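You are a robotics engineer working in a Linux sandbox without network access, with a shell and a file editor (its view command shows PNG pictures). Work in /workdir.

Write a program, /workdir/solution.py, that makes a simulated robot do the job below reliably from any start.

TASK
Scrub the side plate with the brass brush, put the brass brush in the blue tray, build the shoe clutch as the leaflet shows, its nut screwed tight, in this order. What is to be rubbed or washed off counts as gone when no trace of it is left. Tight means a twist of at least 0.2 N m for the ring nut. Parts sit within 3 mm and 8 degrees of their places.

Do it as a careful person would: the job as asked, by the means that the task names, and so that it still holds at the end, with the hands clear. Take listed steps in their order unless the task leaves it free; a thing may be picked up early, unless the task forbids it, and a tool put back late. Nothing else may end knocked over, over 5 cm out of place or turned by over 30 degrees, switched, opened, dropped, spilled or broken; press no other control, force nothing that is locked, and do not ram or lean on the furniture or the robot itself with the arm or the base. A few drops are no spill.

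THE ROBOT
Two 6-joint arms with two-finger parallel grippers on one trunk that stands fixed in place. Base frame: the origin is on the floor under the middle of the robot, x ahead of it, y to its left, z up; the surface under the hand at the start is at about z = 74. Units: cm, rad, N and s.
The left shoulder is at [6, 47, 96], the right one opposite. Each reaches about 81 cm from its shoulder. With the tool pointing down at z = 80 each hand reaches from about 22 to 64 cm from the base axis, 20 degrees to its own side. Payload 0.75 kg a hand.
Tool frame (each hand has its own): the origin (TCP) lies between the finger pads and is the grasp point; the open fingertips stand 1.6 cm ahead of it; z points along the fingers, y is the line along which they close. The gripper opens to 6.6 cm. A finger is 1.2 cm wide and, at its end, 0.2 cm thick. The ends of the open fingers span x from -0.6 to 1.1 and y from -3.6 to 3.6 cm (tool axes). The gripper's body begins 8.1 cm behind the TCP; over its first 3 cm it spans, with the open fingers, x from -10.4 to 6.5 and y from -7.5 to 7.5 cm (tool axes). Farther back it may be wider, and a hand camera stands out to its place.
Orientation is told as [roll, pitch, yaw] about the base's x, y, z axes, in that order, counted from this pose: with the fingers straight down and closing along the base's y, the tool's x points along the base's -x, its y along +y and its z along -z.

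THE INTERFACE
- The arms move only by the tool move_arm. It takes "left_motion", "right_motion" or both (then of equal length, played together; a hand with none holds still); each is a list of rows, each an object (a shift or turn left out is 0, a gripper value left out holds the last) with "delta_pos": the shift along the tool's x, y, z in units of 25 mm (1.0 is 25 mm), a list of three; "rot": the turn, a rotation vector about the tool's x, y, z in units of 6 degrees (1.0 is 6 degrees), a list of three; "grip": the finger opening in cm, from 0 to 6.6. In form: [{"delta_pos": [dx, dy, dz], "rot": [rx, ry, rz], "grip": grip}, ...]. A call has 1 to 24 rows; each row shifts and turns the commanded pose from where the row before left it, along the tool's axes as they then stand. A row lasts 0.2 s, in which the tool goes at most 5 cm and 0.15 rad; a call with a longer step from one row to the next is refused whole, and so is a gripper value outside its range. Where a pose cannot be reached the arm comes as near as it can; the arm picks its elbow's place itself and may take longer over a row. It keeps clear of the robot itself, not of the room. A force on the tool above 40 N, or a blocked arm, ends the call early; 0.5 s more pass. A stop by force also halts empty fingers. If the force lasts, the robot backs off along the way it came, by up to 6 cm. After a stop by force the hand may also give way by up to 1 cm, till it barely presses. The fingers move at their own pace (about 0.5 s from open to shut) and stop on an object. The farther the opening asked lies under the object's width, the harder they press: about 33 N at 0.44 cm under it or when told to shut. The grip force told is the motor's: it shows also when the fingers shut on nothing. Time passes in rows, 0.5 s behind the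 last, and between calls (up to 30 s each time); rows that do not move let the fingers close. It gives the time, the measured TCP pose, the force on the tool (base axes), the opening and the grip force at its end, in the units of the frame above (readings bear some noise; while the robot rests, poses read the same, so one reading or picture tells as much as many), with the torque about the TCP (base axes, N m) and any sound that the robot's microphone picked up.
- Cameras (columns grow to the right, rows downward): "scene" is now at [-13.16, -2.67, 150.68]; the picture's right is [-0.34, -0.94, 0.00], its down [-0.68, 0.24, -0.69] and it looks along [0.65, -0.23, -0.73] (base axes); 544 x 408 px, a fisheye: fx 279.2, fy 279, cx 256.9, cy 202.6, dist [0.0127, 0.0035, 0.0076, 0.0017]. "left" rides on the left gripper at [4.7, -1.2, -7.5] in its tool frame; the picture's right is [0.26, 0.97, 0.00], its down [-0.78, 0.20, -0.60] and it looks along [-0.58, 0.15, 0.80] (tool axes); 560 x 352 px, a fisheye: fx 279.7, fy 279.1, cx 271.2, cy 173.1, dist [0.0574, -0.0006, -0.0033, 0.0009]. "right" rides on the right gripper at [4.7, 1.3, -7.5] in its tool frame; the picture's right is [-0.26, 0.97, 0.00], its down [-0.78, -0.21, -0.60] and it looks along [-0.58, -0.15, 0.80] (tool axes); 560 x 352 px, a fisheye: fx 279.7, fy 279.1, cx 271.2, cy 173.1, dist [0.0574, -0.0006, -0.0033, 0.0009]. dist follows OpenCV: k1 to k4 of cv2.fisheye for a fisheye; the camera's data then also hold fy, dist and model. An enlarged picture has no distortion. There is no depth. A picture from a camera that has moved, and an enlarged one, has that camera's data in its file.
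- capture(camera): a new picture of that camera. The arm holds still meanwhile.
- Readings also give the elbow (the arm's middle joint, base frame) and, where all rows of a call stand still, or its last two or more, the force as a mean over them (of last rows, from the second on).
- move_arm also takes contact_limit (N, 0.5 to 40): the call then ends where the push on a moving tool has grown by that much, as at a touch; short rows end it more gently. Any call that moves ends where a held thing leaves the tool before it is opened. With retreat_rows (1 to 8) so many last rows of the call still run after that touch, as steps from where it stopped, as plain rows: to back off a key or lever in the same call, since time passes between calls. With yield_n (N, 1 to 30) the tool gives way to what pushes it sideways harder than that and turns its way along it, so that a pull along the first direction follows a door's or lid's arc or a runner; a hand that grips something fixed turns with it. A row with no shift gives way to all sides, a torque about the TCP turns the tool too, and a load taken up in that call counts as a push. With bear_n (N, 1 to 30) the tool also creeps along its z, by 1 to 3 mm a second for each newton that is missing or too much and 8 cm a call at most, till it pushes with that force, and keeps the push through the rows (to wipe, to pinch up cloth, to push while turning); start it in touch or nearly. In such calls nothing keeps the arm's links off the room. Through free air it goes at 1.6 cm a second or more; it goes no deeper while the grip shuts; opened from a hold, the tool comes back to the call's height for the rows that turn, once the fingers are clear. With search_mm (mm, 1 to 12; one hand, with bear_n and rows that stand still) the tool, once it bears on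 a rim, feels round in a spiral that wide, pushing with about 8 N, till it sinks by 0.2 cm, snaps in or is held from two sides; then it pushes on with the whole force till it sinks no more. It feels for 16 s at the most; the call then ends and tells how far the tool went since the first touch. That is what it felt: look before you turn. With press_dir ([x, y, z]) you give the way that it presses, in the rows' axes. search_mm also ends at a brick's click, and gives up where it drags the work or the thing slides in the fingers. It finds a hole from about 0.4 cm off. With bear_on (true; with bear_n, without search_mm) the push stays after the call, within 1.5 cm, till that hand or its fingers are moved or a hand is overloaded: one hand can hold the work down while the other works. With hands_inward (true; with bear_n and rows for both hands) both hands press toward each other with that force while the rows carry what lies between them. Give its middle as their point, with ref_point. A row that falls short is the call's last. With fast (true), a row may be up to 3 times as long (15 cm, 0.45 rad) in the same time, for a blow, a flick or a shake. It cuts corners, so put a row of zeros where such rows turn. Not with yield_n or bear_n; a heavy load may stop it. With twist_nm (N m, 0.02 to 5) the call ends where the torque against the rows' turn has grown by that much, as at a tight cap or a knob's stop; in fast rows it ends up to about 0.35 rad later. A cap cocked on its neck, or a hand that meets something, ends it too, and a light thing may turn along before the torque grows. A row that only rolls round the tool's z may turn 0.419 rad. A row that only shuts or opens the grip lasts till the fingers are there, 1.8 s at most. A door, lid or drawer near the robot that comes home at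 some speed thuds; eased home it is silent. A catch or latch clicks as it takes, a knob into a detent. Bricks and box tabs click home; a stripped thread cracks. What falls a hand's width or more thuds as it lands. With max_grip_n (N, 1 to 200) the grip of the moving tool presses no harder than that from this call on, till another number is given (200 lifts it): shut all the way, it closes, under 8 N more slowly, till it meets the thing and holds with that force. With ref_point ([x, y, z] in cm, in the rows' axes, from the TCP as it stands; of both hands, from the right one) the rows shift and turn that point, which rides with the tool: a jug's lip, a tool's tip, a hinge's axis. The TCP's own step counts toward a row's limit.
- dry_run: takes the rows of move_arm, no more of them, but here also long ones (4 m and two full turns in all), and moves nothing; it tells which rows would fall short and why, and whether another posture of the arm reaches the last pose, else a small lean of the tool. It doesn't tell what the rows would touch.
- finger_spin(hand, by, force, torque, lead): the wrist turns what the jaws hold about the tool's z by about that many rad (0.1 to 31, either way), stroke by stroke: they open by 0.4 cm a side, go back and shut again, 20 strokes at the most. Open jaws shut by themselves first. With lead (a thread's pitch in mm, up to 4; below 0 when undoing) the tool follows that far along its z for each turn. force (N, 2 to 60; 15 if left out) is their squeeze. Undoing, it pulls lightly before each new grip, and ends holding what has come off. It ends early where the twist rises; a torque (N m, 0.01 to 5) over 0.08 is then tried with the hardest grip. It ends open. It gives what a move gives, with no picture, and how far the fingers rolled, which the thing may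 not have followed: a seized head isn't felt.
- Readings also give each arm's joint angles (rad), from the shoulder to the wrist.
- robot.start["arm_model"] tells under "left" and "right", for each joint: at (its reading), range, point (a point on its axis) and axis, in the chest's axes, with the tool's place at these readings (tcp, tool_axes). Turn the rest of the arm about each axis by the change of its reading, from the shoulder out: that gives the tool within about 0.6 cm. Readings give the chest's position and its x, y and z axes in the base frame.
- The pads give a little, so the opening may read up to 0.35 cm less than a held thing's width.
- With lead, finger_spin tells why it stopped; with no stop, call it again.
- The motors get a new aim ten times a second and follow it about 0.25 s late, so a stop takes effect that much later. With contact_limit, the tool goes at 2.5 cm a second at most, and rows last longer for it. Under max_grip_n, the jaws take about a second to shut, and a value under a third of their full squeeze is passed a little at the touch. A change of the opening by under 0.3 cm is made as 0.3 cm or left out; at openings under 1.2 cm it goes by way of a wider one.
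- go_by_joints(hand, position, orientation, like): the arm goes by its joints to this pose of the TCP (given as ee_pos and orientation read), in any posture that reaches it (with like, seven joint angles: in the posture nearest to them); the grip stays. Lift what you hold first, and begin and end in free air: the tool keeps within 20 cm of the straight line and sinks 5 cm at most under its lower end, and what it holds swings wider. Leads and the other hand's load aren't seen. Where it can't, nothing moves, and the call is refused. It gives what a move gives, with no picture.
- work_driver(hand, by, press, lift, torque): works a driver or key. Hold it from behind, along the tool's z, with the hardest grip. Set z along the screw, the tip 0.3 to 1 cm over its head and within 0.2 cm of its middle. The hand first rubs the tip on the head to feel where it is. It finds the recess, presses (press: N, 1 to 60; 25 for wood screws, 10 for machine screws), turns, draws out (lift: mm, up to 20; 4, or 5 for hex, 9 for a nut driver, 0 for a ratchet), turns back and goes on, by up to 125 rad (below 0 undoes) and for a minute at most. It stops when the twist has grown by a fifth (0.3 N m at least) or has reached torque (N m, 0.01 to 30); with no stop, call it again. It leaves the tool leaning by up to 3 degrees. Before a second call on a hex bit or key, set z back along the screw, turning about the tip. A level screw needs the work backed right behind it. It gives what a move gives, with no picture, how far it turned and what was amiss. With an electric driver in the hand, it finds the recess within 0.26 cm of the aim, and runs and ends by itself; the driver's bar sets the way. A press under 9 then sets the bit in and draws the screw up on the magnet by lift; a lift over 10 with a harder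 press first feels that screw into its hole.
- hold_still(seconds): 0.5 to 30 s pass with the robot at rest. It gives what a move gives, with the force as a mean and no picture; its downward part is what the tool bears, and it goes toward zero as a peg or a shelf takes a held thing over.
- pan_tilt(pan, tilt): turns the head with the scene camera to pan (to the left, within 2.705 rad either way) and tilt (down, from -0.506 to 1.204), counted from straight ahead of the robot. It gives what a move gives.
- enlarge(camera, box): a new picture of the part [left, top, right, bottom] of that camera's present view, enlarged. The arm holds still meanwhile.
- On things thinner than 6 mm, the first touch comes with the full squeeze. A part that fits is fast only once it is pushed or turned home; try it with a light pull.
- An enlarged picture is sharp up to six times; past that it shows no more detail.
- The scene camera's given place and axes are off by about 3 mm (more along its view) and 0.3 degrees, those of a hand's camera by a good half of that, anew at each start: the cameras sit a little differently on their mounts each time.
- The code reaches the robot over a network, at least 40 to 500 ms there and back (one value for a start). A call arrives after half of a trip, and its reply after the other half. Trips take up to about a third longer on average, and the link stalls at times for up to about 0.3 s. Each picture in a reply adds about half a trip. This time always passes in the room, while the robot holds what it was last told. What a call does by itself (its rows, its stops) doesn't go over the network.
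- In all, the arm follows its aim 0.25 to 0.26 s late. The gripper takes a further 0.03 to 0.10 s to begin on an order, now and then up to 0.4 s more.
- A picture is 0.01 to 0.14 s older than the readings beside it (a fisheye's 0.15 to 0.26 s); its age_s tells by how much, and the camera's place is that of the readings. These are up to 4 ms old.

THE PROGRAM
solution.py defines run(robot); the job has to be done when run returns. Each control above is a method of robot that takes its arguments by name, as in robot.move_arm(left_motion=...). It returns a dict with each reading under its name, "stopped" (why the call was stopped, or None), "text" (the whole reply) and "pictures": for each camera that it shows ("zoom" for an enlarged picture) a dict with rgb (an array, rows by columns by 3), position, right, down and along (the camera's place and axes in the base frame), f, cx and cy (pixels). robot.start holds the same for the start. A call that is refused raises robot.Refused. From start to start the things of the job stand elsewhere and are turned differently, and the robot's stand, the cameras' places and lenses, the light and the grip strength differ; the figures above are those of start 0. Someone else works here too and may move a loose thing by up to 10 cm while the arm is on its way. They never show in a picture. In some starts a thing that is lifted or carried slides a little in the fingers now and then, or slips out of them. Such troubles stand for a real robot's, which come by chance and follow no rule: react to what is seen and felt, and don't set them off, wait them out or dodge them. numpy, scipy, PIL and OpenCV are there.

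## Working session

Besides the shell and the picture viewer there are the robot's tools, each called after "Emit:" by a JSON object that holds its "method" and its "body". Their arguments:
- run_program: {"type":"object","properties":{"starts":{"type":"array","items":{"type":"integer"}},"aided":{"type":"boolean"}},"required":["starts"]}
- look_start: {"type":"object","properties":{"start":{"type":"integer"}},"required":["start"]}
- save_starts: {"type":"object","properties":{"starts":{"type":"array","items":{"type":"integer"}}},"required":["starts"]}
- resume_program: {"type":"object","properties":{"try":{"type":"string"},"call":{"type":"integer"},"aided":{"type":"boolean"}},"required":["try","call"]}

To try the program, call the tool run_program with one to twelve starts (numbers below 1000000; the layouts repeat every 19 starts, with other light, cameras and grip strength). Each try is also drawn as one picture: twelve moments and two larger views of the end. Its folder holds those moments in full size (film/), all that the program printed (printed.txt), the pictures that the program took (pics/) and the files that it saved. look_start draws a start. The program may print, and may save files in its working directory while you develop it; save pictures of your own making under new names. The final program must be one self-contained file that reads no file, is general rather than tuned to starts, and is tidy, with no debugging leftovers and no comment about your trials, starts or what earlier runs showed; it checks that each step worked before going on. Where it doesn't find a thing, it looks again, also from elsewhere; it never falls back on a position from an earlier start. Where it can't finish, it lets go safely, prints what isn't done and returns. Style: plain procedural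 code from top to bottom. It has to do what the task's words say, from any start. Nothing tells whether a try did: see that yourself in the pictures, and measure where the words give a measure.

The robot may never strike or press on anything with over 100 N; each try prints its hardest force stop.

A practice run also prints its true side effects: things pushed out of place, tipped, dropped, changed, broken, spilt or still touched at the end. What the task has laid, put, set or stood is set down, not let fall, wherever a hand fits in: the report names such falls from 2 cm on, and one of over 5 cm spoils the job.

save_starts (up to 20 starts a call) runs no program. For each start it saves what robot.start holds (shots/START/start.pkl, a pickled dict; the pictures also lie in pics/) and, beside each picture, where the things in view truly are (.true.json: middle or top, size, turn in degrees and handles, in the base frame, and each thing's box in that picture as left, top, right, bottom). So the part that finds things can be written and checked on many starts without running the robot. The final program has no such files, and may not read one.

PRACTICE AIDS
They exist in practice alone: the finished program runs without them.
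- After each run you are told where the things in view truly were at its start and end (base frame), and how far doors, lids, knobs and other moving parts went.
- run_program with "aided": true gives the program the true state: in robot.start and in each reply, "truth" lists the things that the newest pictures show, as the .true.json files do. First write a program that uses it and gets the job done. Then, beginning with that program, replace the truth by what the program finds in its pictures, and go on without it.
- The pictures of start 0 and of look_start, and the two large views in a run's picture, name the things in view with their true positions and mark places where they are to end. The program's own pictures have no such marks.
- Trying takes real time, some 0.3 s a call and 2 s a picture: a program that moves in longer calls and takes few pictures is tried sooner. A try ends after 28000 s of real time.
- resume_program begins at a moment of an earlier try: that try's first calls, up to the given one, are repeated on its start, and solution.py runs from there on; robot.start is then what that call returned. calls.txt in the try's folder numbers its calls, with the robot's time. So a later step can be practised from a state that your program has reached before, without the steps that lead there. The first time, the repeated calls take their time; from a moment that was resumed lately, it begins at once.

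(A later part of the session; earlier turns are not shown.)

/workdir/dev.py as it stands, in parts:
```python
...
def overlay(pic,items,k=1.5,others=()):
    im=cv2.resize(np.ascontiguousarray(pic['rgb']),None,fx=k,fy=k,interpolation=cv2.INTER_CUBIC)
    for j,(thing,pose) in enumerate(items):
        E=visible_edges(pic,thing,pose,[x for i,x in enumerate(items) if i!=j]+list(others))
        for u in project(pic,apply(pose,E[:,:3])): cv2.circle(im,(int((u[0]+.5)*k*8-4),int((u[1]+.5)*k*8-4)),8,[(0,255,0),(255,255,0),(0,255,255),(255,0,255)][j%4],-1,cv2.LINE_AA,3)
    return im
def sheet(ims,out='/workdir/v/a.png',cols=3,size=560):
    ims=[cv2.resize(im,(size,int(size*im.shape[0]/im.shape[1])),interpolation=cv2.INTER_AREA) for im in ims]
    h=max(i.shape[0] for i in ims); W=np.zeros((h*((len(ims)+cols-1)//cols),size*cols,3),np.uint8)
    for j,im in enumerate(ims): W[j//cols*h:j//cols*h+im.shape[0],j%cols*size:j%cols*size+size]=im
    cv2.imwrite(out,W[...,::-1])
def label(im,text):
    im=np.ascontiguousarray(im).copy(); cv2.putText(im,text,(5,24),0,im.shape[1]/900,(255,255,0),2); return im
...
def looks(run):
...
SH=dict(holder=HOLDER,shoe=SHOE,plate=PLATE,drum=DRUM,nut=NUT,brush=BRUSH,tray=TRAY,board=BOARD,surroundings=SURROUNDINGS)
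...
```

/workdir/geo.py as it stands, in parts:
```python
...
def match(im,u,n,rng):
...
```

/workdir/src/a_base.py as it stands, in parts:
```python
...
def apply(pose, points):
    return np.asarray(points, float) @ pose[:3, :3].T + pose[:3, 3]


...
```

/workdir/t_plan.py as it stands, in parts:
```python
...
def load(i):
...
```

View /workdir/v/a.png

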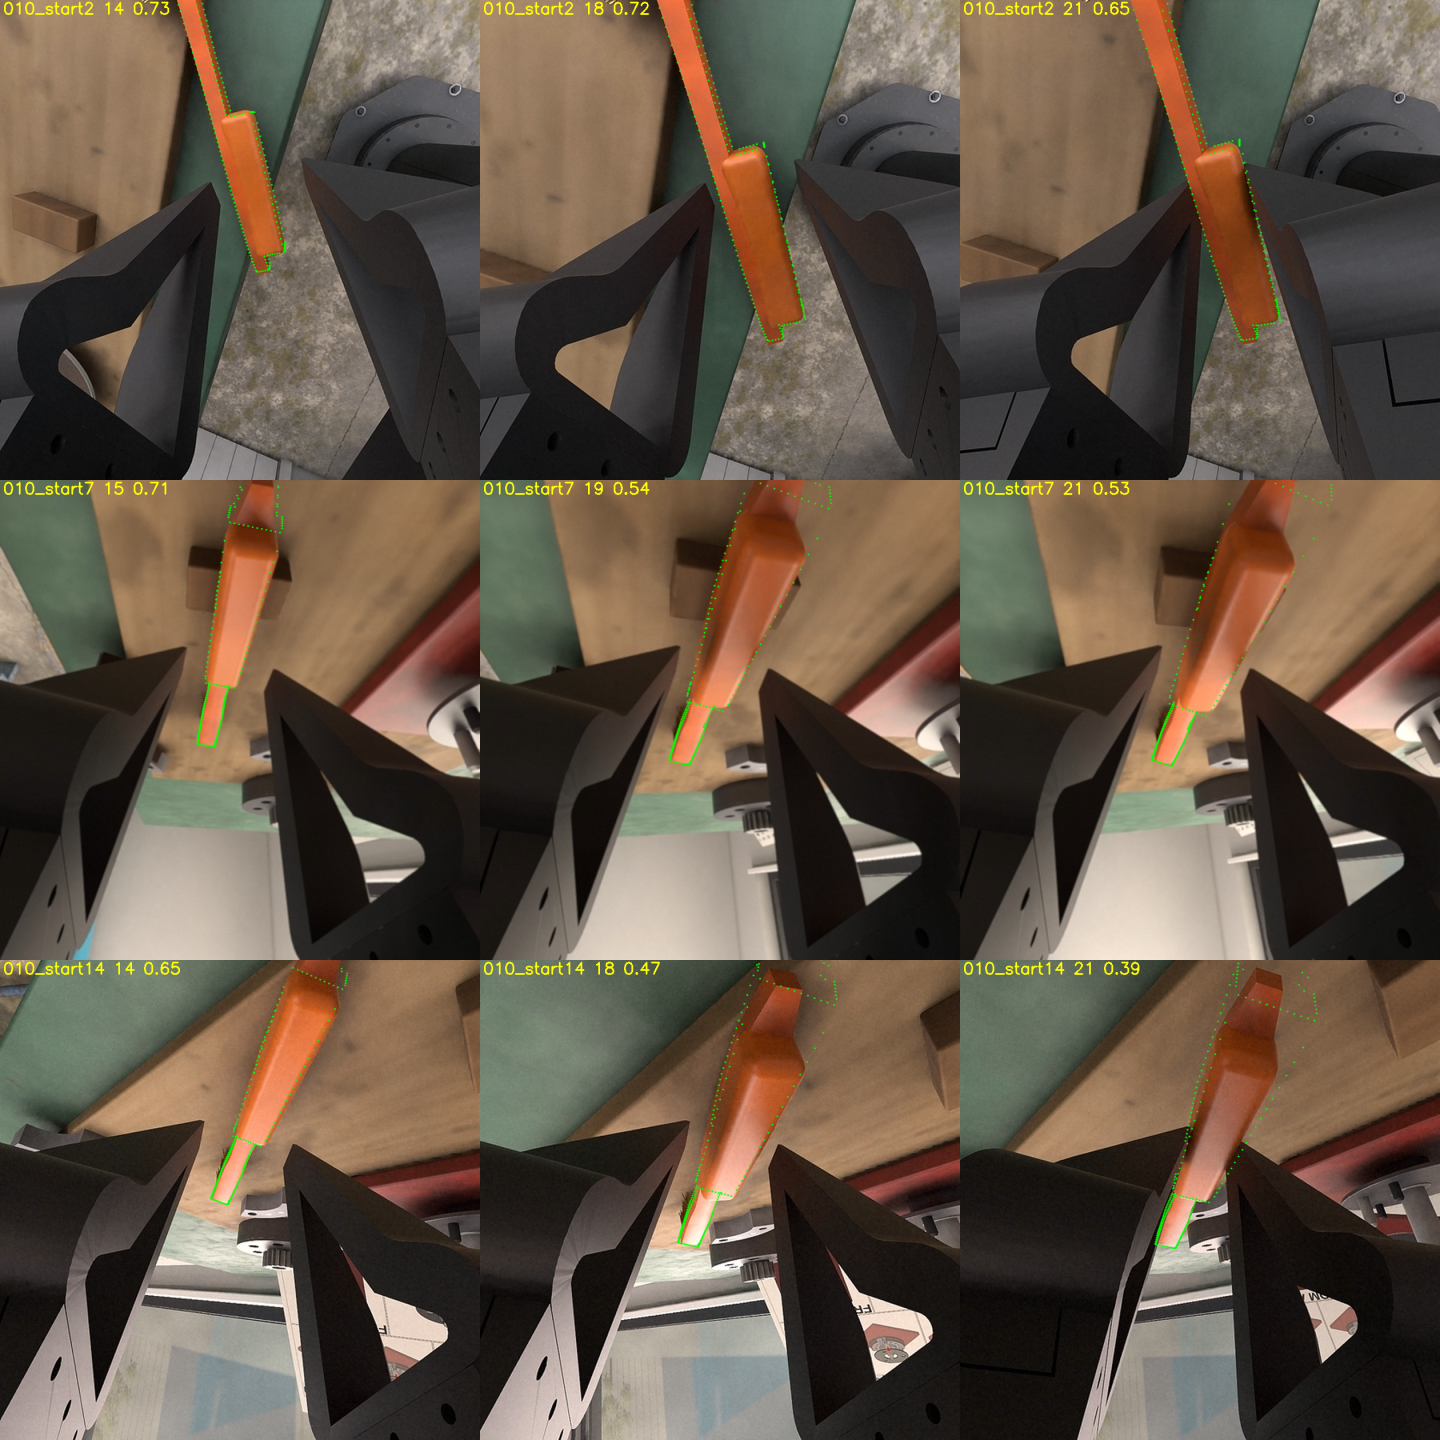

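```bash
cd /workdir; F='s/dq [-0-9* ]*F/F/; s/band.*//; s/by \[[^]]*\] //; s/ +/ /g'; for i in 4 11; do echo "== $i"; awk '/fit_drum$/{c++} c>=1' runs/010_start$i/log.txt | grep -vE "^\[[0-9 ]*\] (free_hand|plan_move|survey|=====|fit_drum)|FAILED STEP|hand [lr] off" | sed -E "$F" | cut -c1-130 | awk '/is not clear/{print; exit} {print}' | grep -vE "fit drum q0.[6-9].* 1$" | head -34; done; for i in 13 16; do grep -B4 "FAILED the .* arm did not get through: out" runs/010_start$i/log.txt | sed -E 's/band.*//; s/ +/ /g' | cut -c1-330 | head -5; done
```

```text
== 4
[380 531] -> plan_move right merit 1.18 p54>p54 to [53.67 3.14 78.6 ] yaw -70 goal True cpu2.0
[380 531] take right drum
[381 538] move r 15 to [ 57.97 -20.62 82.58] err [-0.88 0.24 -1.39] F [-14. -4. 6.] w5.54 e1.00 tz0.27 
[382 538] fit drum q0.65 d [0.49 0.14 1.21] r [ 1.3 -0.8 0.4] 3
[383 540] move r 2 to [ 58.35 -18.7 81.17] err [-0.02 0.16 0.01] F [-15. -4. 5.] w5.54 e0.93 tz0.31 
[385 541] move r 2 to [ 58.29 -16.8 79.92] err [-0.02 0.02 0.02] F [-16. -4. 5.] w5.54 e0.89 tz0.20 
[387 542] move r 1 to [ 58.17 -16.8 79.92] err [ 0. -0.08 -0.2 ] F [-7. -2. 4.] w5.54 e0.89 tz-0.20 
[389 544] move r 1 to [ 58.16 -16.9 79.92] err [ 0.22 -0.04 0.07] F [17. 4. -8.] w5.54 e0.89 tz0.17 
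[392 548] move r 6 to [ 58.36 -16.96 82.49] err [-0.43 -0.23 -2.3 ] F [ 24. 6. -16.] w3.93 e0.89 tz-0.30 
[393 548] -> take w 3.93 of 4.0 in hand d [0.08 0.01 0.13] r [-0. 0.4 0. ] cpu0.5
[394 550] ! move_arm stopped in row 4 (right hand): the force on the tool passed its limit at 40 N (the readings are from after th
[394 550] move r 23 to [52.96 2.87 90.98] err [ 4.67 -20.27 -10.52] F [ 6. 1. -1.] w3.93 e0.88 tz0.22 STOP
[395 551] ! move_arm stopped in row 3 (right hand): the force on the tool passed its limit at 40 N (the readings are from after th
[395 551] move r 6 to [ 57.62 -17.4 82.96] err [-0.06 -0.09 -2.54] F [-6. -2. -0.] w3.93 e0.89 tz-0.02 STOP
[396 552] ! move_arm stopped in row 3 (right hand): the force on the tool passed its limit at 40 N (the readings are from after th
[396 552] move r 6 to [ 57.56 -17.49 82.92] err [-0.14 -0.13 -2.56] F [-7. -1. -1.] w3.93 e0.90 tz-0.08 STOP
[397 554] ! move_arm stopped in row 4 (right hand): the force on the tool passed its limit at 40 N (the readings are from after th
[397 554] move r 6 to [ 57.42 -17.62 82.86] err [-0.03 -0.12 -2.52] F [-4. -1. -1.] w3.93 e0.90 tz0.03 STOP
[397 554] let_go right 0.8
[399 556] move r 3 to [ 57.72 -20.45 83.04] err [0.59 0.05 2.41] F [18. 4. -6.] w4.73 e0.94 tz-0.27 
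[400 560] move r 15 to [ 28. -44. 98.] err [-0.36 0.28 1.5 ] F [9. 1. 1.] w4.73 e2.04 tz-0.01 
[405 560] -> survey {'board': ([48.1, 3.2, 75.2], 0), 'holder': ([53.7, 3.1, 79.2], 0), 'tray': ([53.6, 25.6, 76.1], 0), 'brush': 
[405 560] -> plan_move right merit 1.12 p54>p54 to [53.66 3.13 78.6 ] yaw 10 goal True cpu2.0
[405 560] take right drum
[406 568] move r 14 to [ 55.39 -21.08 82.55] err [-0.24 -0.46 -1.48] F [-6. -4. 5.] w5.53 e1.52 tz0.28 
[407 568] fit drum q0.80 d [ 0.64 -0.23 -0.19] r [-0.1 -0.8 -0. ] 3
[408 569] move r 2 to [ 56.75 -19.6 81.19] err [-0.04 0.06 -0.06] F [-9. -4. 6.] w5.53 e1.44 tz0.36 
[410 570] move r 2 to [ 57.4 -17.91 79.9 ] err [-0.06 0.05 -0.06] F [-10. -4. 5.] w5.53 e1.37 tz0.29 
[413 574] move r 6 to [ 57.43 -17.81 82.42] err [-0.29 -0.1 -1.05] F [ 15. 5. -17.] w3.91 e1.37 tz-0.29 
[414 574] -> take w 3.91 of 4.0 in hand d [ 0.08 0.01 -0.19] r [ 0.3 -0.3 0.5] cpu0.4
[415 576] ! move_arm stopped in row 5 (right hand): the force on the tool passed its limit at 40 N (the readings are from after th
[415 576] move r 14 to [53.5 2.66 90.81] err [ 3.26 -20.42 -7.15] F [ 2. 1. -1.] w3.91 e1.34 tz0.33 STOP
[416 578] move r 6 to [ 56.76 -17.76 86.16] err [-0.18 -0.04 -0.15] F [ 3. 2. -15.] w3.91 e1.34 tz-0.33 
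[416 578] set_aside right
== 11
[427 551] -> plan_move right merit 1.34 p31>p40 to [53.38 -1.88 78.6 ] yaw 110 goal True cpu2.0
[427 551] take right drum
[428 558] move r 13 to [ 54.33 -27.46 83.72] err [ 0.03 -0.15 -0.82] F [-12. -9. 2.] w5.47 e1.02 tz0.03 
[429 558] fit drum q0.87 d [0.1 0.27 0.16] r [0.4 1.9 0.6] 3
[430 559] move r 1 to [ 54.98 -28.32 81.77] err [ 0.07 -0.26 -0.14] F [-4. -4. 2.] w5.47 e1.03 tz-0.08 
[432 560] move r 2 to [ 55.41 -29.65 79.85] err [-0.06 0.27 0.15] F [1. 1. 4.] w5.47 e1.05 tz-0.14 
[435 564] move r 6 to [ 55.33 -29.38 82.28] err [-0.25 -0.12 -0.85] F [ 8. 4. -14.] w3.91 e1.05 tz0.19 
[436 564] -> take w 3.91 of 4.0 in hand d [-0.07 0.01 -0.13] r [ 0.1 -0.1 -0.2] cpu0.4
[437 569] move r 21 to [52.98 -2.05 90.96] err [-0.04 -0.14 -0.14] F [ 1. 1. -1.] w3.91 e0.95 tz-0.18 
[439 569] slip_over right 7.65 1.3 0.12
[440 571] move r 6 to [52.98 -2.05 88.01] err [ 0.93 -0.16 1.91] F [1. 0. 9.] w3.91 e0.92 tz-0.17 
[441 571] fit drum q0.40 d [-0.04 0.07 -0.11] r [-0.4 1.3 0.5] 1
[441 571] fit drum q0.83 d [ 0.07 -0. 0.01] r [ 0.1 -2. -0.2] 27
[442 571] misfit z8.05 [ 0.59 -0.28 1.96] r [-1.4 5.8 -0.4]
[443 574] move r 6 to [52.87 -2.09 87.94] err [ 0.77 -0.07 1.74] F [-1. -6. 16.] w3.91 e1.07 tz-0.21 
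[444 574] fit drum q0.22 d [-0.17 -0.33 -0.14] r [-0.5 -0.4 1. ] 1
[444 574] fit drum q0.87 d [ 0.03 0.01 -0.05] r [-0.5 -0.3 0.3] 27
[445 574] fit drum q0.00 d [ 0.18 -0.22 0.14] r [0. 0. 0.] 1
[445 574] slip_over FAILED the drum is not clear to see
[228 331] -> plan_move right merit 1.04 p59>p47 to [53.58 3.79 79.1 ] yaw 120 goal True cpu0.1
[228 331] take right shoe 1
[230 342] ! move_arm None right hand out of reach, approached as far as the arm can: row 14 (row 14: the arm would meet the robot's body; short by 0.4 cm and 0.052 rad)
[230 342] move r 41 to [ 26.53 -23.23 79.31] by [ -1.09 20.86 -18.68] err [ 4.31 -4.39 3.71] dq -192* -128* -50 220 52* 445* F [1. 3. 4.] w4.18 e2.26 tz-0.21 STOP
[230 342] take FAILED the right arm did not get through: out of reach
[143 237] -> plan_move left merit 1.17 p63>p40 to [53.36 2.56 79.1 ] yaw 0 goal True cpu0.3
[143 237] take left shoe 3
[144 243] ! move_arm None left hand out of reach, approached as far as the arm can: row 16 (row 16: the arm would meet the robot's body; short by 0.7 cm and 0.017 rad)
[144 243] move l 17 to [26.16 7.21 78.74] by [ -1.69 -36.85 -19.48] err [4.51 2.75 2.46] dq 93* -51* -7* -103 49 115 F [3. 6. 7.] w4.13 e1.96 tz0.23 STOP
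[144 243] take FAILED the left arm did not get through: out of reach
```

```bash
cd /workdir; F='s/dq [-0-9* ]*F/F/; s/band.*//; s/by \[[^]]*\] //; s/ +/ /g'; for i in 4 7; do echo "== $i"; awk '/slip_over .* 7.65/{c++} c>=1' runs/010_start$i/log.txt | grep -E "move|misfit|FAILED|sink|q0.[0-5]|check_seat" | sed -E "$F" | cut -c1-130 | awk '/is not clear|check_seat/{print; exit} {print}' | head -22; done; python3 - <<'EOF'
from dev import *
import re
ims=[]
for run,k in (('010_start11',4),('010_start4',4),('010_start7',4)):
    L=looks(run); n0=[int(re.match(r'\[(\d+)',l)[1]) for l in open(f'runs/{run}/log.txt') if 'slip_over' in l and '7.65' in l][0]
    ns=[n for n in L if n>=n0-1 and L[n]['camera']=='scene'][:3]
    for n in ns:
        r=L[n]; f=max(r['fits'],key=lambda f:f[2]) if r['fits'] else None
        ims.append(label(overlay(r['pic'],[(SH[f[0]],f[1])] if f else []),f'{run} {n} {f[2] if f else 0:.2f}'))
sheet(ims,cols=3,size=440)
EOF
```

```text
== 4
== 7
[414 663] move r 5 to [53.6 -6.93 88.3 ] err [ 0.07 -0.09 0.22] F [0. 1. 1.] w3.90 e0.95 tz-0.19 
[416 663] misfit z8.05 [ 0.28 -0.13 0.22] r [-0.4 0. 0.9]
[417 666] move r 5 to [53.6 -6.92 88.29] err [-0.02 -0.06 -0.1 ] F [ 3. 2. -0.] w3.90 e0.95 tz-0.18 
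[419 666] misfit z8.05 [-0.06 -0.03 -0.11] r [ 0.3 0.2 -2.2]
[419 666] sink right
[420 669] move r 5 to [53.55 -6.97 86.59] err [-0.08 0.06 0.08] F [ 1. -1. -0.] w3.90 e0.98 tz-0.15 
[422 669] misfit z6.35 [-0.16 -0.05 0.08] r [ 0.2 0.1 -3.3]
[422 669] sink right
[423 672] move r 5 to [53.45 -6.99 84.93] err [-0.02 0.03 0.04] F [2. 2. 0.] w3.90 e1.00 tz-0.23 
[425 672] misfit z4.69 [-0.11 -0.04 0.05] r [ 0.1 -0.1 -4.1]
[425 672] sink right
[426 675] move r 4 to [53.48 -6.97 83.64] err [-0.02 0.05 0.16] F [ 2. 2. -0.] w3.90 e1.01 tz-0.24 
[428 675] misfit z3.40 [-0.02 0.04 0.16] r [ 0.8 -0.5 -5.2]
[430 678] move r 3 to [51.67 -7.19 87.2 ] err [0.09 0.17 0.83] F [12. 14. -5.] w5.31 e1.09 tz0.12 
[430 678] check_seat right drumTraceback (most recent call last):
  File "<stdin>", line 5, in <module>
IndexError: list index out of range
```

View /workdir/v/a.png

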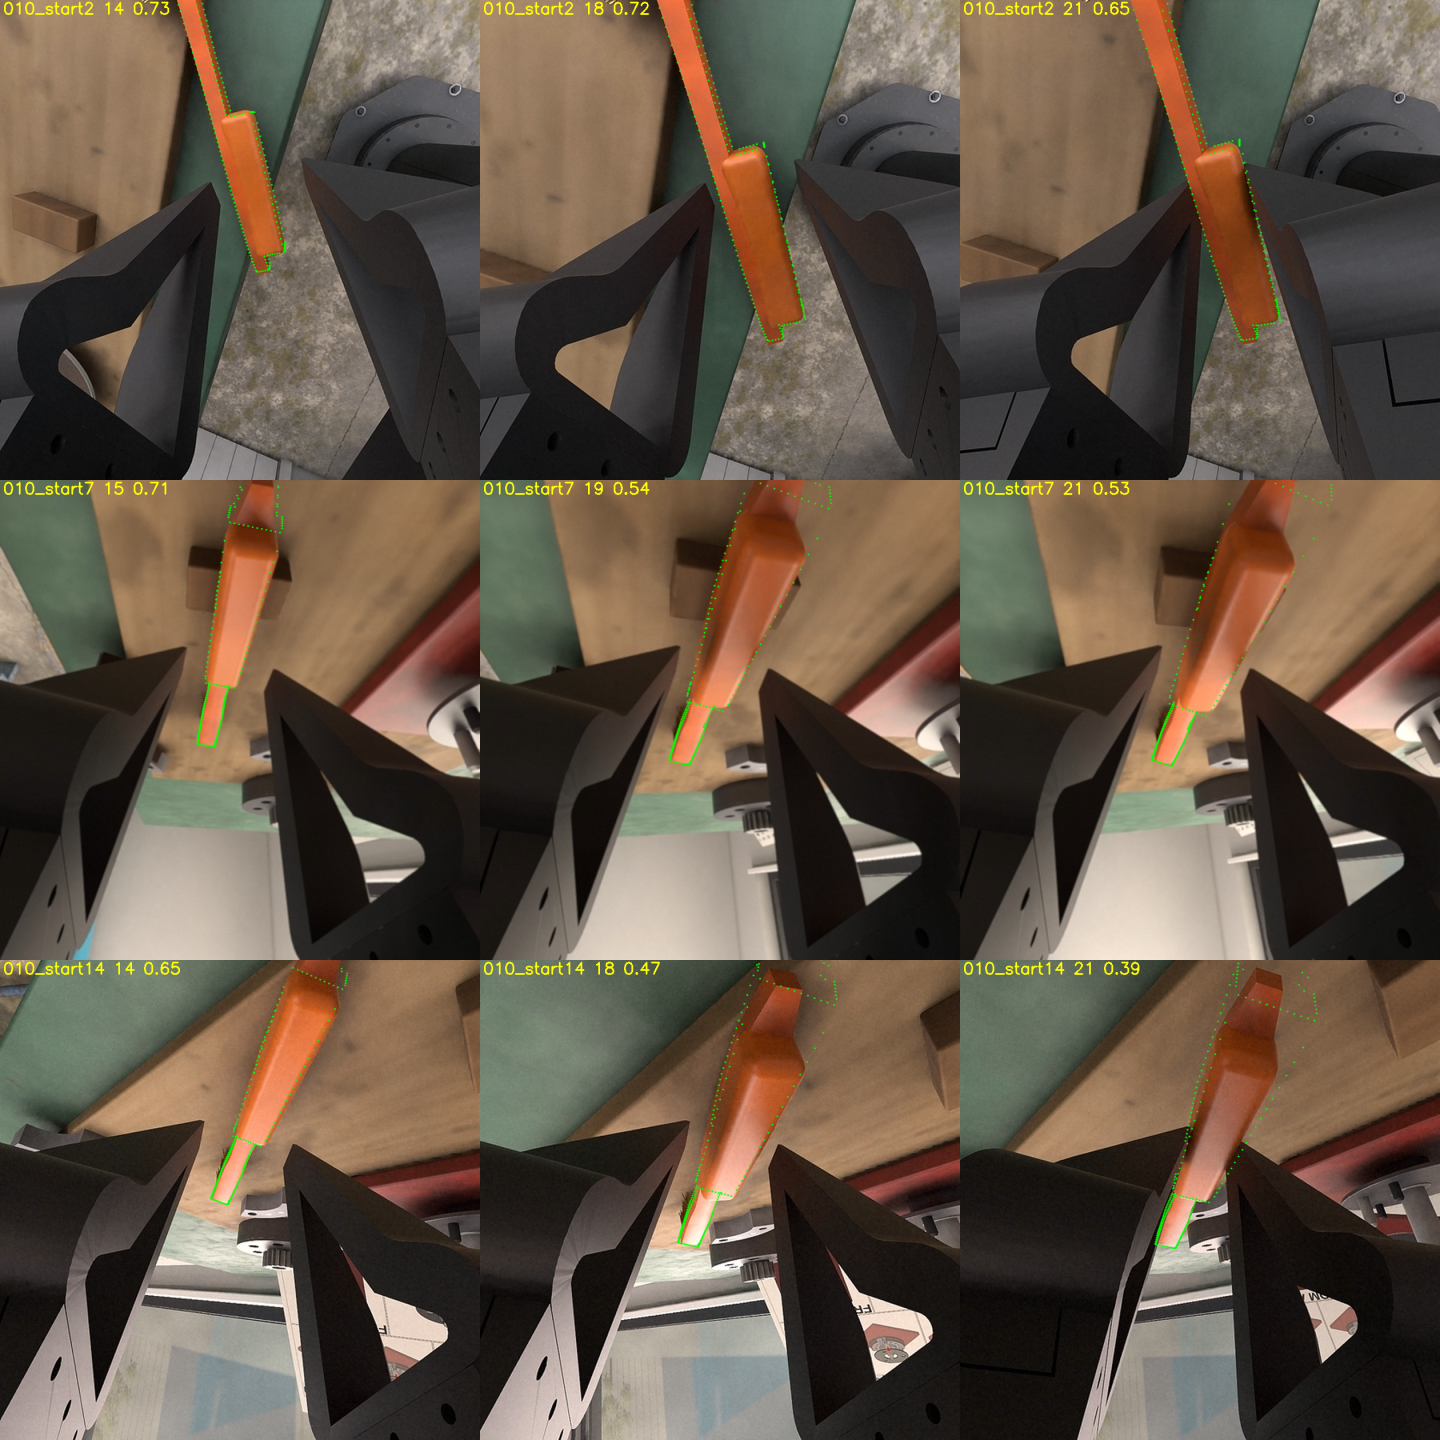

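```bash
cd /workdir; F='s/dq [-0-9* ]*F/F/; s/band.*//; s/by \[[^]]*\] //; s/ +/ /g'; awk '/fit_drum$/{c++} c>=3' runs/010_start4/log.txt | grep -E "move|misfit|FAILED|sink|fit drum|plan_move .*merit|let_go|put_down" | sed -E "$F" | cut -c1-120 | awk '/nowhere/{print; exit} {print}' | sed -n '1p;9,26p'; python3 - <<'EOF'
from dev import *
import re
ims=[]
for run,key,k in (('010_start11','slip_over right 7.65',3),('010_start4','the drum is not clear',-2),('010_start7','slip_over right 7.65',1)):
    L=looks(run); n0=[int(re.match(r'\[(\d+)',l)[1]) for l in open(f'runs/{run}/log.txt') if key in l][0]
    ns=[n for n in L if n>=n0-1 and L[n]['camera']=='scene'][:k] if k>0 else [n for n in L if n<=n0][k:]
    for n in ns:
        r=L[n]; f=max(r['fits'],key=lambda f:f[2]) if r['fits'] else None
        ims.append(label(overlay(r['pic'],[(SH[f[0]],f[1])] if f else []),f'{run} {n} {f[2] if f else 0:.2f}'))
        print(run,n,[(t['centre'],t['tilt']) for t in r['truth'] if 'drum' in t['name'] and 'centre' in t], apply(r['state']['world']['drum'][1],[0,0,2.4]), r['state']['world']['holder'][1][:3,3])
sheet(ims,cols=3,size=440)
EOF
```

```text
[430 597] plan_move drum 7.5
[438 611] move r 6 to [ 48.74 -11.89 81.88] err [-0.12 -0.21 -0.59] F [ 14. 6. -17.] w3.93 e1.43 tz-0.26 
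[439 611] fit drum q0.90 d [ 0.01 0. -0.09] r [ 1.2 0.5 -0.5] 1
[442 624] move r 49 to [52.79 2.85 90.33] err [ 0.51 -0.5 -0.66] F [ 1. 0. -0.] w3.93 e0.87 tz-0.27 
[443 624] fit drum q0.90 d [-0.01 0. -0. ] r [-0.8 0. 0.6] 1
[444 624] fit drum q0.00 d [0. 0. 0.] r [0. 0. 0.] 1
[444 624] fit_drum FAILED the drum is not clear to see
[444 624] FAILED STEP fit_next_part Failed('the drum is not clear to see')
[445 626] move r 4 to [53.3 2.35 90.67] err [-0.1 -0.13 -0.88] F [ 5. 7. -16.] w3.93 e0.86 tz0.23 
[445 626] put_down right
[446 628] ! move_arm stopped in row 4 (right hand): the force on the tool passed its limit at 40 N (the readings are fro
[446 628] move r 13 to [39.13 -6.27 81.84] err [13.96 8.22 8.75] F [ 2. 2. -0.] w3.93 e0.81 tz-0.24 STOP
[446 628] put_down FAILED the right arm did not get through: stopped in row 4 (right hand): the force on the tool passed
[446 628] set_aside FAILED the right arm did not get through: stopped in row 4 (right hand): the force on the tool passe
[447 629] ! move_arm stopped in row 3 (right hand): the force on the tool passed its limit at 40 N (the readings are fro
[447 629] move r 4 to [53.09 1.95 91.59] err [-0.15 -0.06 -1.58] F [-1. -4. -2.] w3.93 e0.83 tz0.22 STOP
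[448 630] ! move_arm stopped in row 3 (right hand): the force on the tool passed its limit at 40 N (the readings are fro
[448 630] move r 4 to [52.94 1.89 91.01] err [-0.11 -0.09 -1.51] F [-2. -2. -1.] w3.93 e0.84 tz0.28 STOP
[448 630] let_go right 0.8
010_start11 439 [([53.5, -2.8, 88.1], 1)] [53.34 -2.04 88.45] [53.38 -1.88 75.2 ]
010_start11 442 [([54.5, -2.3, 87.3], 5)] [54.23 -2.07 87.6 ] [53.38 -1.88 75.2 ]
010_start11 445 [([54.5, -2.3, 87.3], 6)] [54.01 -1.95 87.5 ] [53.38 -1.88 75.2 ]
010_start4 443 [([54.1, 2.8, 88.6], 1)] [54.17  2.61 87.94] [53.66  3.13 75.2 ]
010_start4 444 [([54.1, 2.8, 88.5], 1)] [54.16  2.6  87.93] [53.66  3.13 75.2 ]
010_start7 413 [([52.8, -8.0, 87.6], 2)] [53.65 -7.22 87.74] [53.86 -6.86 75.2 ]
```

View /workdir/v/a.png

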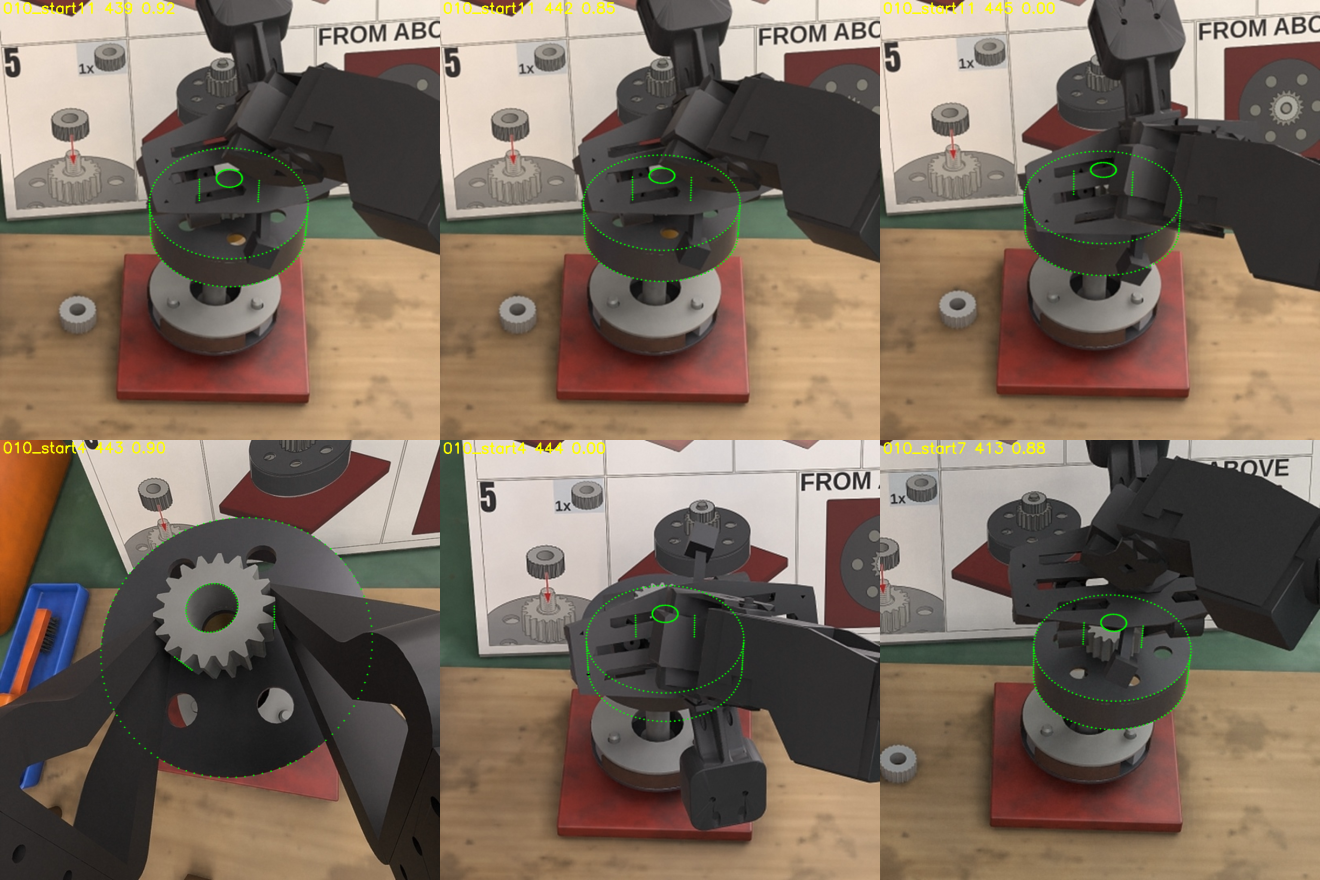

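```bash
cd /workdir; grep -E "\-> survey" runs/010_start11/log.txt | tail -1 | cut -c1-400; python3 - <<'EOF'
from dev import *
import os,re
W=[];
for run in sorted(os.listdir('runs')):
    if run[:3] not in('009','010') or not os.path.exists(f'runs/{run}/looks.pkl'): continue
    f=open(f'runs/{run}/looks.pkl','rb')
    while True:
        try: r=pickle.load(f)
        except EOFError: break
        if 'pic' in r and r['camera']!='scene':
            T=r['state']['arms'][r['camera']]['read']; W.append((*(T[:3,3]-20*T[:3,2]),*T[:3,3]))
W=np.array(W); print(np.unique(W[np.argsort(W[:,0])[:40]].round(),axis=0)[:14])
EOF
for i in 1 3 4 6 7 8 11 13 14 16 17; do echo "$i: $(grep -E "rusty_sectors \[" runs/010_start$i/log.txt | sed -E 's/.*\[([01 ]*)\].*/\1/; s/ //g' | tr '\n' ' ') | $(grep -E '^\[[0-9 ]*\] OK' runs/010_start$i/log.txt | awk '{print $2 substr($4,1,3)}' | tr -d ']' | tr '\n' ' ') | board $(grep -E '\-> survey' runs/010_start$i/log.txt | sed -E "s/.*'board': \(\[([0-9.]*), ([-0-9.]*).*/\1,\2/" | uniq | head -7 | tr '\n' ' ')"; done; grep -c STOP runs/010_start{3,8,16}/log.txt; grep -h -B3 STOP runs/010_start{3,8,16}/log.txt | grep -E "STOP" | sed -E 's/dq [-0-9* ]*F/F/; s/ +/ /g' | cut -c1-130 | head -12
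```

```text
[503 590]    -> survey {'board': ([47.8, -1.8, 75.2], 0), 'holder': ([53.4, -1.9, 79.2], 0), 'tray': ([53.9, 20.3, 76.1], 0), 'brush': ([56.1, 19.9, 77.5], 2), 'drum': ([32.5, -13.1, 77.2], 180), 'nut': ([54.3, 8.5, 75.8], 2)} cpu0.8
[[ 13.   3.  91.  30.   7.  80.]
 [ 15.   4.  90.  32.   6.  80.]
 [ 16.   4.  89.  33.   6.  79.]
 [ 17. -18.  97.  28. -20.  81.]
 [ 18.  -1.  92.  36.   7.  86.]
 [ 18.   4.  88.  36.   8.  78.]
 [ 19. -10.  97.  28. -18.  81.]
 [ 19.   2.  88.  36.   1.  79.]
 [ 19.   5.  99.  26.   1.  80.]
 [ 19.  22.  97.  30.  21.  80.]
 [ 19.  26.  97.  29.  22.  80.]
 [ 20. -22. 116.  23. -22.  96.]
 [ 20. -16.  97.  29. -19.  79.]
 [ 20. -15.  96.  28. -19.  79.]]
1: 001100 000000 000000  | 216scr 232sto 275fit 321fit 388fit  | board 47.9,-1.9 
3: 000000 000000  | 174scr 184sto 245fit 304fit 381fit  | board 48.0,8.8 
4: 000000 000000  | 225scr 237sto 278fit 367fit 437fit 527fit  | board 48.1,3.2 
6: 110000 100000 000000 000000  | 249scr 294sto 325fit 386fit 501fit  | board 52.8,-6.9 
7: 110000 110000 000000 000000  | 332scr 348sto 402fit 453fit 554fit 631fit 678fit 740fit 1042scr  | board 48.1,-6.9 
8: 110000 000000 000000  | 220scr 232sto 268fit 331fit 371fit  | board 47.9,2.6 
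11: 000000 000000  | 208scr 259sto 291fit 337fit 394fit 547fit  | board 47.8,-1.8 
13: 000000 000000  | 192scr 204sto 240fit 326fit 436fit  | board 47.9,3.8 
14: 000000 000000  | 288scr 308sto 365fit 414fit 495fit  | board 48.2,-1.8 
16: 000000 000000  | 215scr 230sto 295fit 338fit 435fit  | board 47.9,2.6 
17: 000000 000000  | 205scr 220sto 260fit 295fit 356fit  | board 53.2,-1.8 
runs/010_start3/log.txt:19
runs/010_start8/log.txt:14
runs/010_start16/log.txt:10
[230 319] move r 2 to [ 29.34 -13.36 76.99] by [ 0.81 -0.29 -2.29] err [-0.75 0.15 2.06] F [-0. 1. 4.] w4.18 e1.81 tz-0.14 STOP
[232 320] move r 2 to [ 29.3 -13.35 76.99] by [ 0.71 -0.14 -1.91] err [-0.72 0.11 1.79] F [1. 1. 4.] w4.18 e1.81 tz-0.17 STOP
[234 321] move r 2 to [ 29.3 -13.34 76.98] by [ 0.72 -0.1 -1.8 ] err [-0.74 0.1 1.75] F [0. 2. 5.] w4.18 e1.81 tz-0.16 STOP
[255 343] move r 6 to [ 29.68 -13.07 79.38] by [0. 0. 2.5] err [-0.08 -0.07 0.07] F [ 0. 2. -0.] w0.00 e1.78 tz-0.15 STOP
[303 398] move l 6 to [42.34 23.68 80.22] by [0. 0. 2.5] err [0.23 0.1 0.05] F [-1. 0. 0.] w0.00 e1.81 tz-0.04 STOP
[337 435] move l 6 to [37.93 23.01 81.05] by [0. 0. 2.5] err [ 0.04 0.01 -0.12] F [-3. 5. 0.] w0.00 e1.69 tz-0.20 STOP
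[355 455] move l 6 to [40.48 21.47 80.1 ] by [0. 0. 2.5] err [-0.06 0.23 -0.6 ] F [-2. 3. -2.] w0.00 e1.73 tz-0.22 STOP
[374 475] move l 35 to [40.7 20.99 80.09] by [-1.28 0.73 -3.99] err [ 0.87 -0.24 9.86] F [ 4. -4. 1.] w0.00 e1.64 tz0.21 STOP
[391 492] move l 6 to [48.01 17.22 80.21] by [0. 0. 2.5] err [-0.14 -0.07 -0.11] F [-2. 0. -0.] w0.00 e1.61 tz0.01 STOP
[411 513] move l 6 to [47.68 16.24 81.42] by [0. 0. 2.5] err [-0.25 -0.34 -0.03] F [-1. 0. -2.] w0.00 e1.51 tz0.10 STOP
[433 536] move l 28 to [48.01 11.1 86.66] by [ 1.42 -4.81 4.92] err [-1.25 4.88 6.14] F [-2. 1. -2.] w0.00 e1.40 tz0.12 STOP
[473 577] move l 6 to [49.89 17.97 79.81] by [0. 0. 2.5] err [-0.06 0.1 -0.44] F [-8. 5. -0.] w0.00 e1.30 tz0.08 STOP
```

```bash
cd /workdir; ls; wc -l src/*.py; cat build.py; cat log_tail.py; cat ed.py
```

```text
build.py
dev.py
ed.py
exp1.py
exp2.py
exp3.py
explore1.py
explore2.py
explore3.py
explore4.py
fake.py
g
g_brush.py
g_finger.py
g_holder.py
g_rest.py
geo.py
lib0.py
log_tail.py
mont.py
pics
runs
shots
show.py
solution.py
src
src_bak3
src_bak4
src_bak5
start0
t.py
t_plan.py
t_s2.py
t_s3.py
t_see.py
t_survey.py
v
which.py
  105 src/a_base.py
  163 src/b_shapes.py
  169 src/c_vision.py
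  238 src/d_arm.py
  332 src/e_survey.py
  304 src/f_plan.py
  266 src/g_hands.py
  113 src/h_scrub.py
  240 src/i_build.py
   57 src/y_main.py
 1987 total
import glob,sys
src=''.join(open(f).read() for f in sorted(glob.glob('/workdir/src/[a-y]_*.py')))
for f in sys.argv[1:]: src+='\n'+open(f).read()
open('/workdir/solution.py','w').write(src.rstrip()+'\n')
print(len(src.split('\n')),'lines')
# ---- development only
import pickle, time as _time, os as _os
_LOG = open("log.txt", "w"); _N = [0, 0.0]; _T = []
np.set_printoptions(precision=2, suppress=True, linewidth=200)
def say(*a):
    print(f"[{_N[0]} {_N[1]:.0f}]", *a, file=_LOG, flush=True)
class Spy:
    def __init__(s, r): s.r = r; s.start = r.start; s.Refused = r.Refused; s.last = r.start
    def __getattr__(s, n):
        def call(**k):
            rep = getattr(s.r, n)(**k); _N[0] += 1; _N[1] = rep.get("t", _N[1])
            if "left_ee_pos" in rep: s.last = rep
            if n in ("enlarge", "capture"): _T[:] = rep.get("truth") or []
            odd = [l for l in rep["text"].split("\n") if not l.startswith(("left_", "right_", "t:", "chest", "head pan", "truth", "stops so far", "stopped in row")) and "joints allow" not in l and n not in ("enlarge", "capture")]
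            if rep.get("stopped") or odd: say("  !", n, rep.get("stopped"), " | ".join(odd)[:400])
            return rep
        return call
def _state(): return dict(arms={h: {k: v for k, v in a.items() if k != "lens"} for h, a in arms.items()}, world={n: (t["name"], p) for n, (t, p) in world.items()}, built={n: (t["name"], p) for n, (t, p) in built.items()})
_zoom = zoom
def zoom(robot, camera, lens, point, radius):
    p = _zoom(robot, camera, lens, point, radius); p["n"] = _N[0]
    q = {k: v for k, v in p.items() if k != "rgb"}; q["jpg"] = cv2.imencode(".jpg", p["rgb"], [1, 97])[1]
    with open("looks.pkl", "ab") as f: pickle.dump(dict(n=_N[0], camera=camera, pic=q, state=_state(), truth=list(_T)), f)
    return p
_fit = fit
def fit(picture, thing, guesses, reach, *a, **k):
    pose, q = _fit(picture, thing, guesses, reach, *a, **k)
    g = min(guesses, key=lambda g: norm(g - pose))
    if "mask" in picture: say("    fit", thing["name"], f"q{q:.2f}", "d", apply(pose, thing["middle"]) - apply(g, thing["middle"]), "r", np.degrees(turn_vector(pose @ inverse(g))).round(1), len(guesses))
    with open("looks.pkl", "ab") as f: pickle.dump(dict(fit=picture.get("n"), name=thing["name"], pose=inverse(camera_pose(picture)) @ pose, q=q), f)
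    return pose, q
_follow = follow
def follow(robot, hand, path, opening=None, **o):
    a = arms[hand]; w0 = a["way"].copy(); s = tool_pose(hand); ok = _follow(robot, hand, path, opening, **o); T = tool_pose(hand)
    dq = (joints_for(hand, a["read"]) - joints_for(hand, as_read(hand, path[-1]))) * 1000
    say("  move", hand[0], len(path), "to", path[-1][:3, 3], "by", path[-1][:3, 3] - s[:3, 3], "err", T[:3, 3] - path[-1][:3, 3], "dq", " ".join(f"{d:.0f}{'*' if x != y else ''}" for d, x, y in zip(dq, w0, a["way"])), "F", np.round(robot.last[hand + "_contact_force"]), f"w{a['width']:.2f} e{joints_for(hand, a['read'])[2]:.2f} tz{robot.last[hand + '_torque'][2]:.2f}", "" if ok else "STOP")
    return ok
def _traced(name, show=None):
    f = globals()[name]
    def g(*a, **k):
        say(name, *[x for x in a if isinstance(x, (str, float, int))]); t = _time.process_time()
        try: r = f(*a, **k)
        except Failed as e: say(name, "FAILED", e); raise
        if show: say("   ->", name, show(a, r), f"cpu{_time.process_time() - t:.1f}")
        return r
    globals()[name] = g
def _pit(T): return f"p{np.degrees(np.arccos(-T[2, 2])):.0f}{'f' if T[2, 0] > .1 else ''}"
_traced("plan_move", lambda a, r: "none" if not r[1] else f"{r[1]} merit {r[0]:.2f} {_pit(pose_of(a[0]) @ r[2]['pose'])}>{_pit(r[3] @ r[2]['pose'])} to {r[3][:3, 3]} yaw {np.degrees(yaw_of(r[3])):.0f} goal {r[4]}")
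_traced("survey", lambda a, r: {n: (middle_of(n).round(1).tolist(), round(np.degrees(lean_of(pose_of(n))))) for n in world if n not in ("surroundings",)})
_traced("take", lambda a, r: f"w {arms[a[1]]['width']} of {a[3]['width']} in hand d {apply(arms[a[1]]['in_hand'] @ a[3]['pose'], TIP) - TIP} r {np.degrees(turn_vector(arms[a[1]]['in_hand'] @ a[3]['pose'])).round(1)}")
_traced("longest_stroke", lambda a, r: f"{r[0]} {_pit(r[1])} {np.degrees(r[2:])}")
_traced("plan_hand_over", lambda a, r: f"merit {r[0]:.2f} " + (f"{r[1][0]} at {r[1][2][:3, 3]} goal {r[2] is not None}" if r[1] else ""))
_traced("rusty_sectors", lambda a, r: r.astype(int))
_traced("scrub_sector", lambda a, r: r)
for _n in ("put_down", "let_go", "check_seat", "slip_over", "sink", "approach_holder", "hand_over", "set_aside", "free_hand", "look_from_hand", "find_on_holder", "fit_shoe", "fit_plate", "fit_drum", "fit_nut"): _traced(_n)
_correct = correct_hand
def correct_hand(hand, T):
    _correct(hand, T); a = arms[hand]; say("    hand", hand[0], "off", a["offset"], "twist", np.degrees(turn_vector(a["twist"])).round(1), "band", (a["band"] * 1000).round())
_misfit = misfit
def misfit(name, goal):
    r = _misfit(name, goal); holes = HOLES[world[name][0]["name"]]
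    say("    misfit", f"z{goal[2, 3] - BOARD_Z:.2f}", *(apply(pose_of(name), holes) - apply(goal, holes)), "r", np.degrees(turn_vector(pose_of(name) @ inverse(goal))).round(1))
    return r
def truth(*names): return [(t["name"][:12], t.get("centre"), t.get("yaw"), t.get("tilt")) for t in _T if any(n in t["name"] for n in names) and "centre" in t and "board" not in t["name"]]
_look_at = look_at
def look_at(robot, hand, fixture, reach=0.4):
    _look_at(robot, hand, fixture, reach)
    if "drum" in built and "nut" in world and fixture == "holder": say("    NUT", f"z{pose_of('nut')[2, 3] - BOARD_Z:.2f}", truth("nut", "drive"))
def _step(f):
    def g(robot):
        say("=====", f.__name__)
        try: f(robot); say("OK", f.__name__)
        except Exception as e: say("FAILED STEP", f.__name__, repr(e)); raise
    return g
STEPS = tuple((t, _step(f), d) for t, f, d in STEPS)
_run = run
def after(robot): pass
def before(robot): pass
def run(robot):
    robot = Spy(robot); before(robot); _run(robot); say("END", steps_left()); after(robot)
def sub(f,a,b,n=1):
    f=f if '/' in f else '/workdir/src/'+f
    s=open(f).read(); assert a in s,(f,a); open(f,'w').write(s.replace(a,b,n))
def cut(f,first,nxt,new):
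    f='/workdir/src/'+f; s=open(f).read(); a=s.index(first); b=s.index(nxt,a+1) if nxt else len(s); open(f,'w').write(s[:a]+new+s[b:])
```

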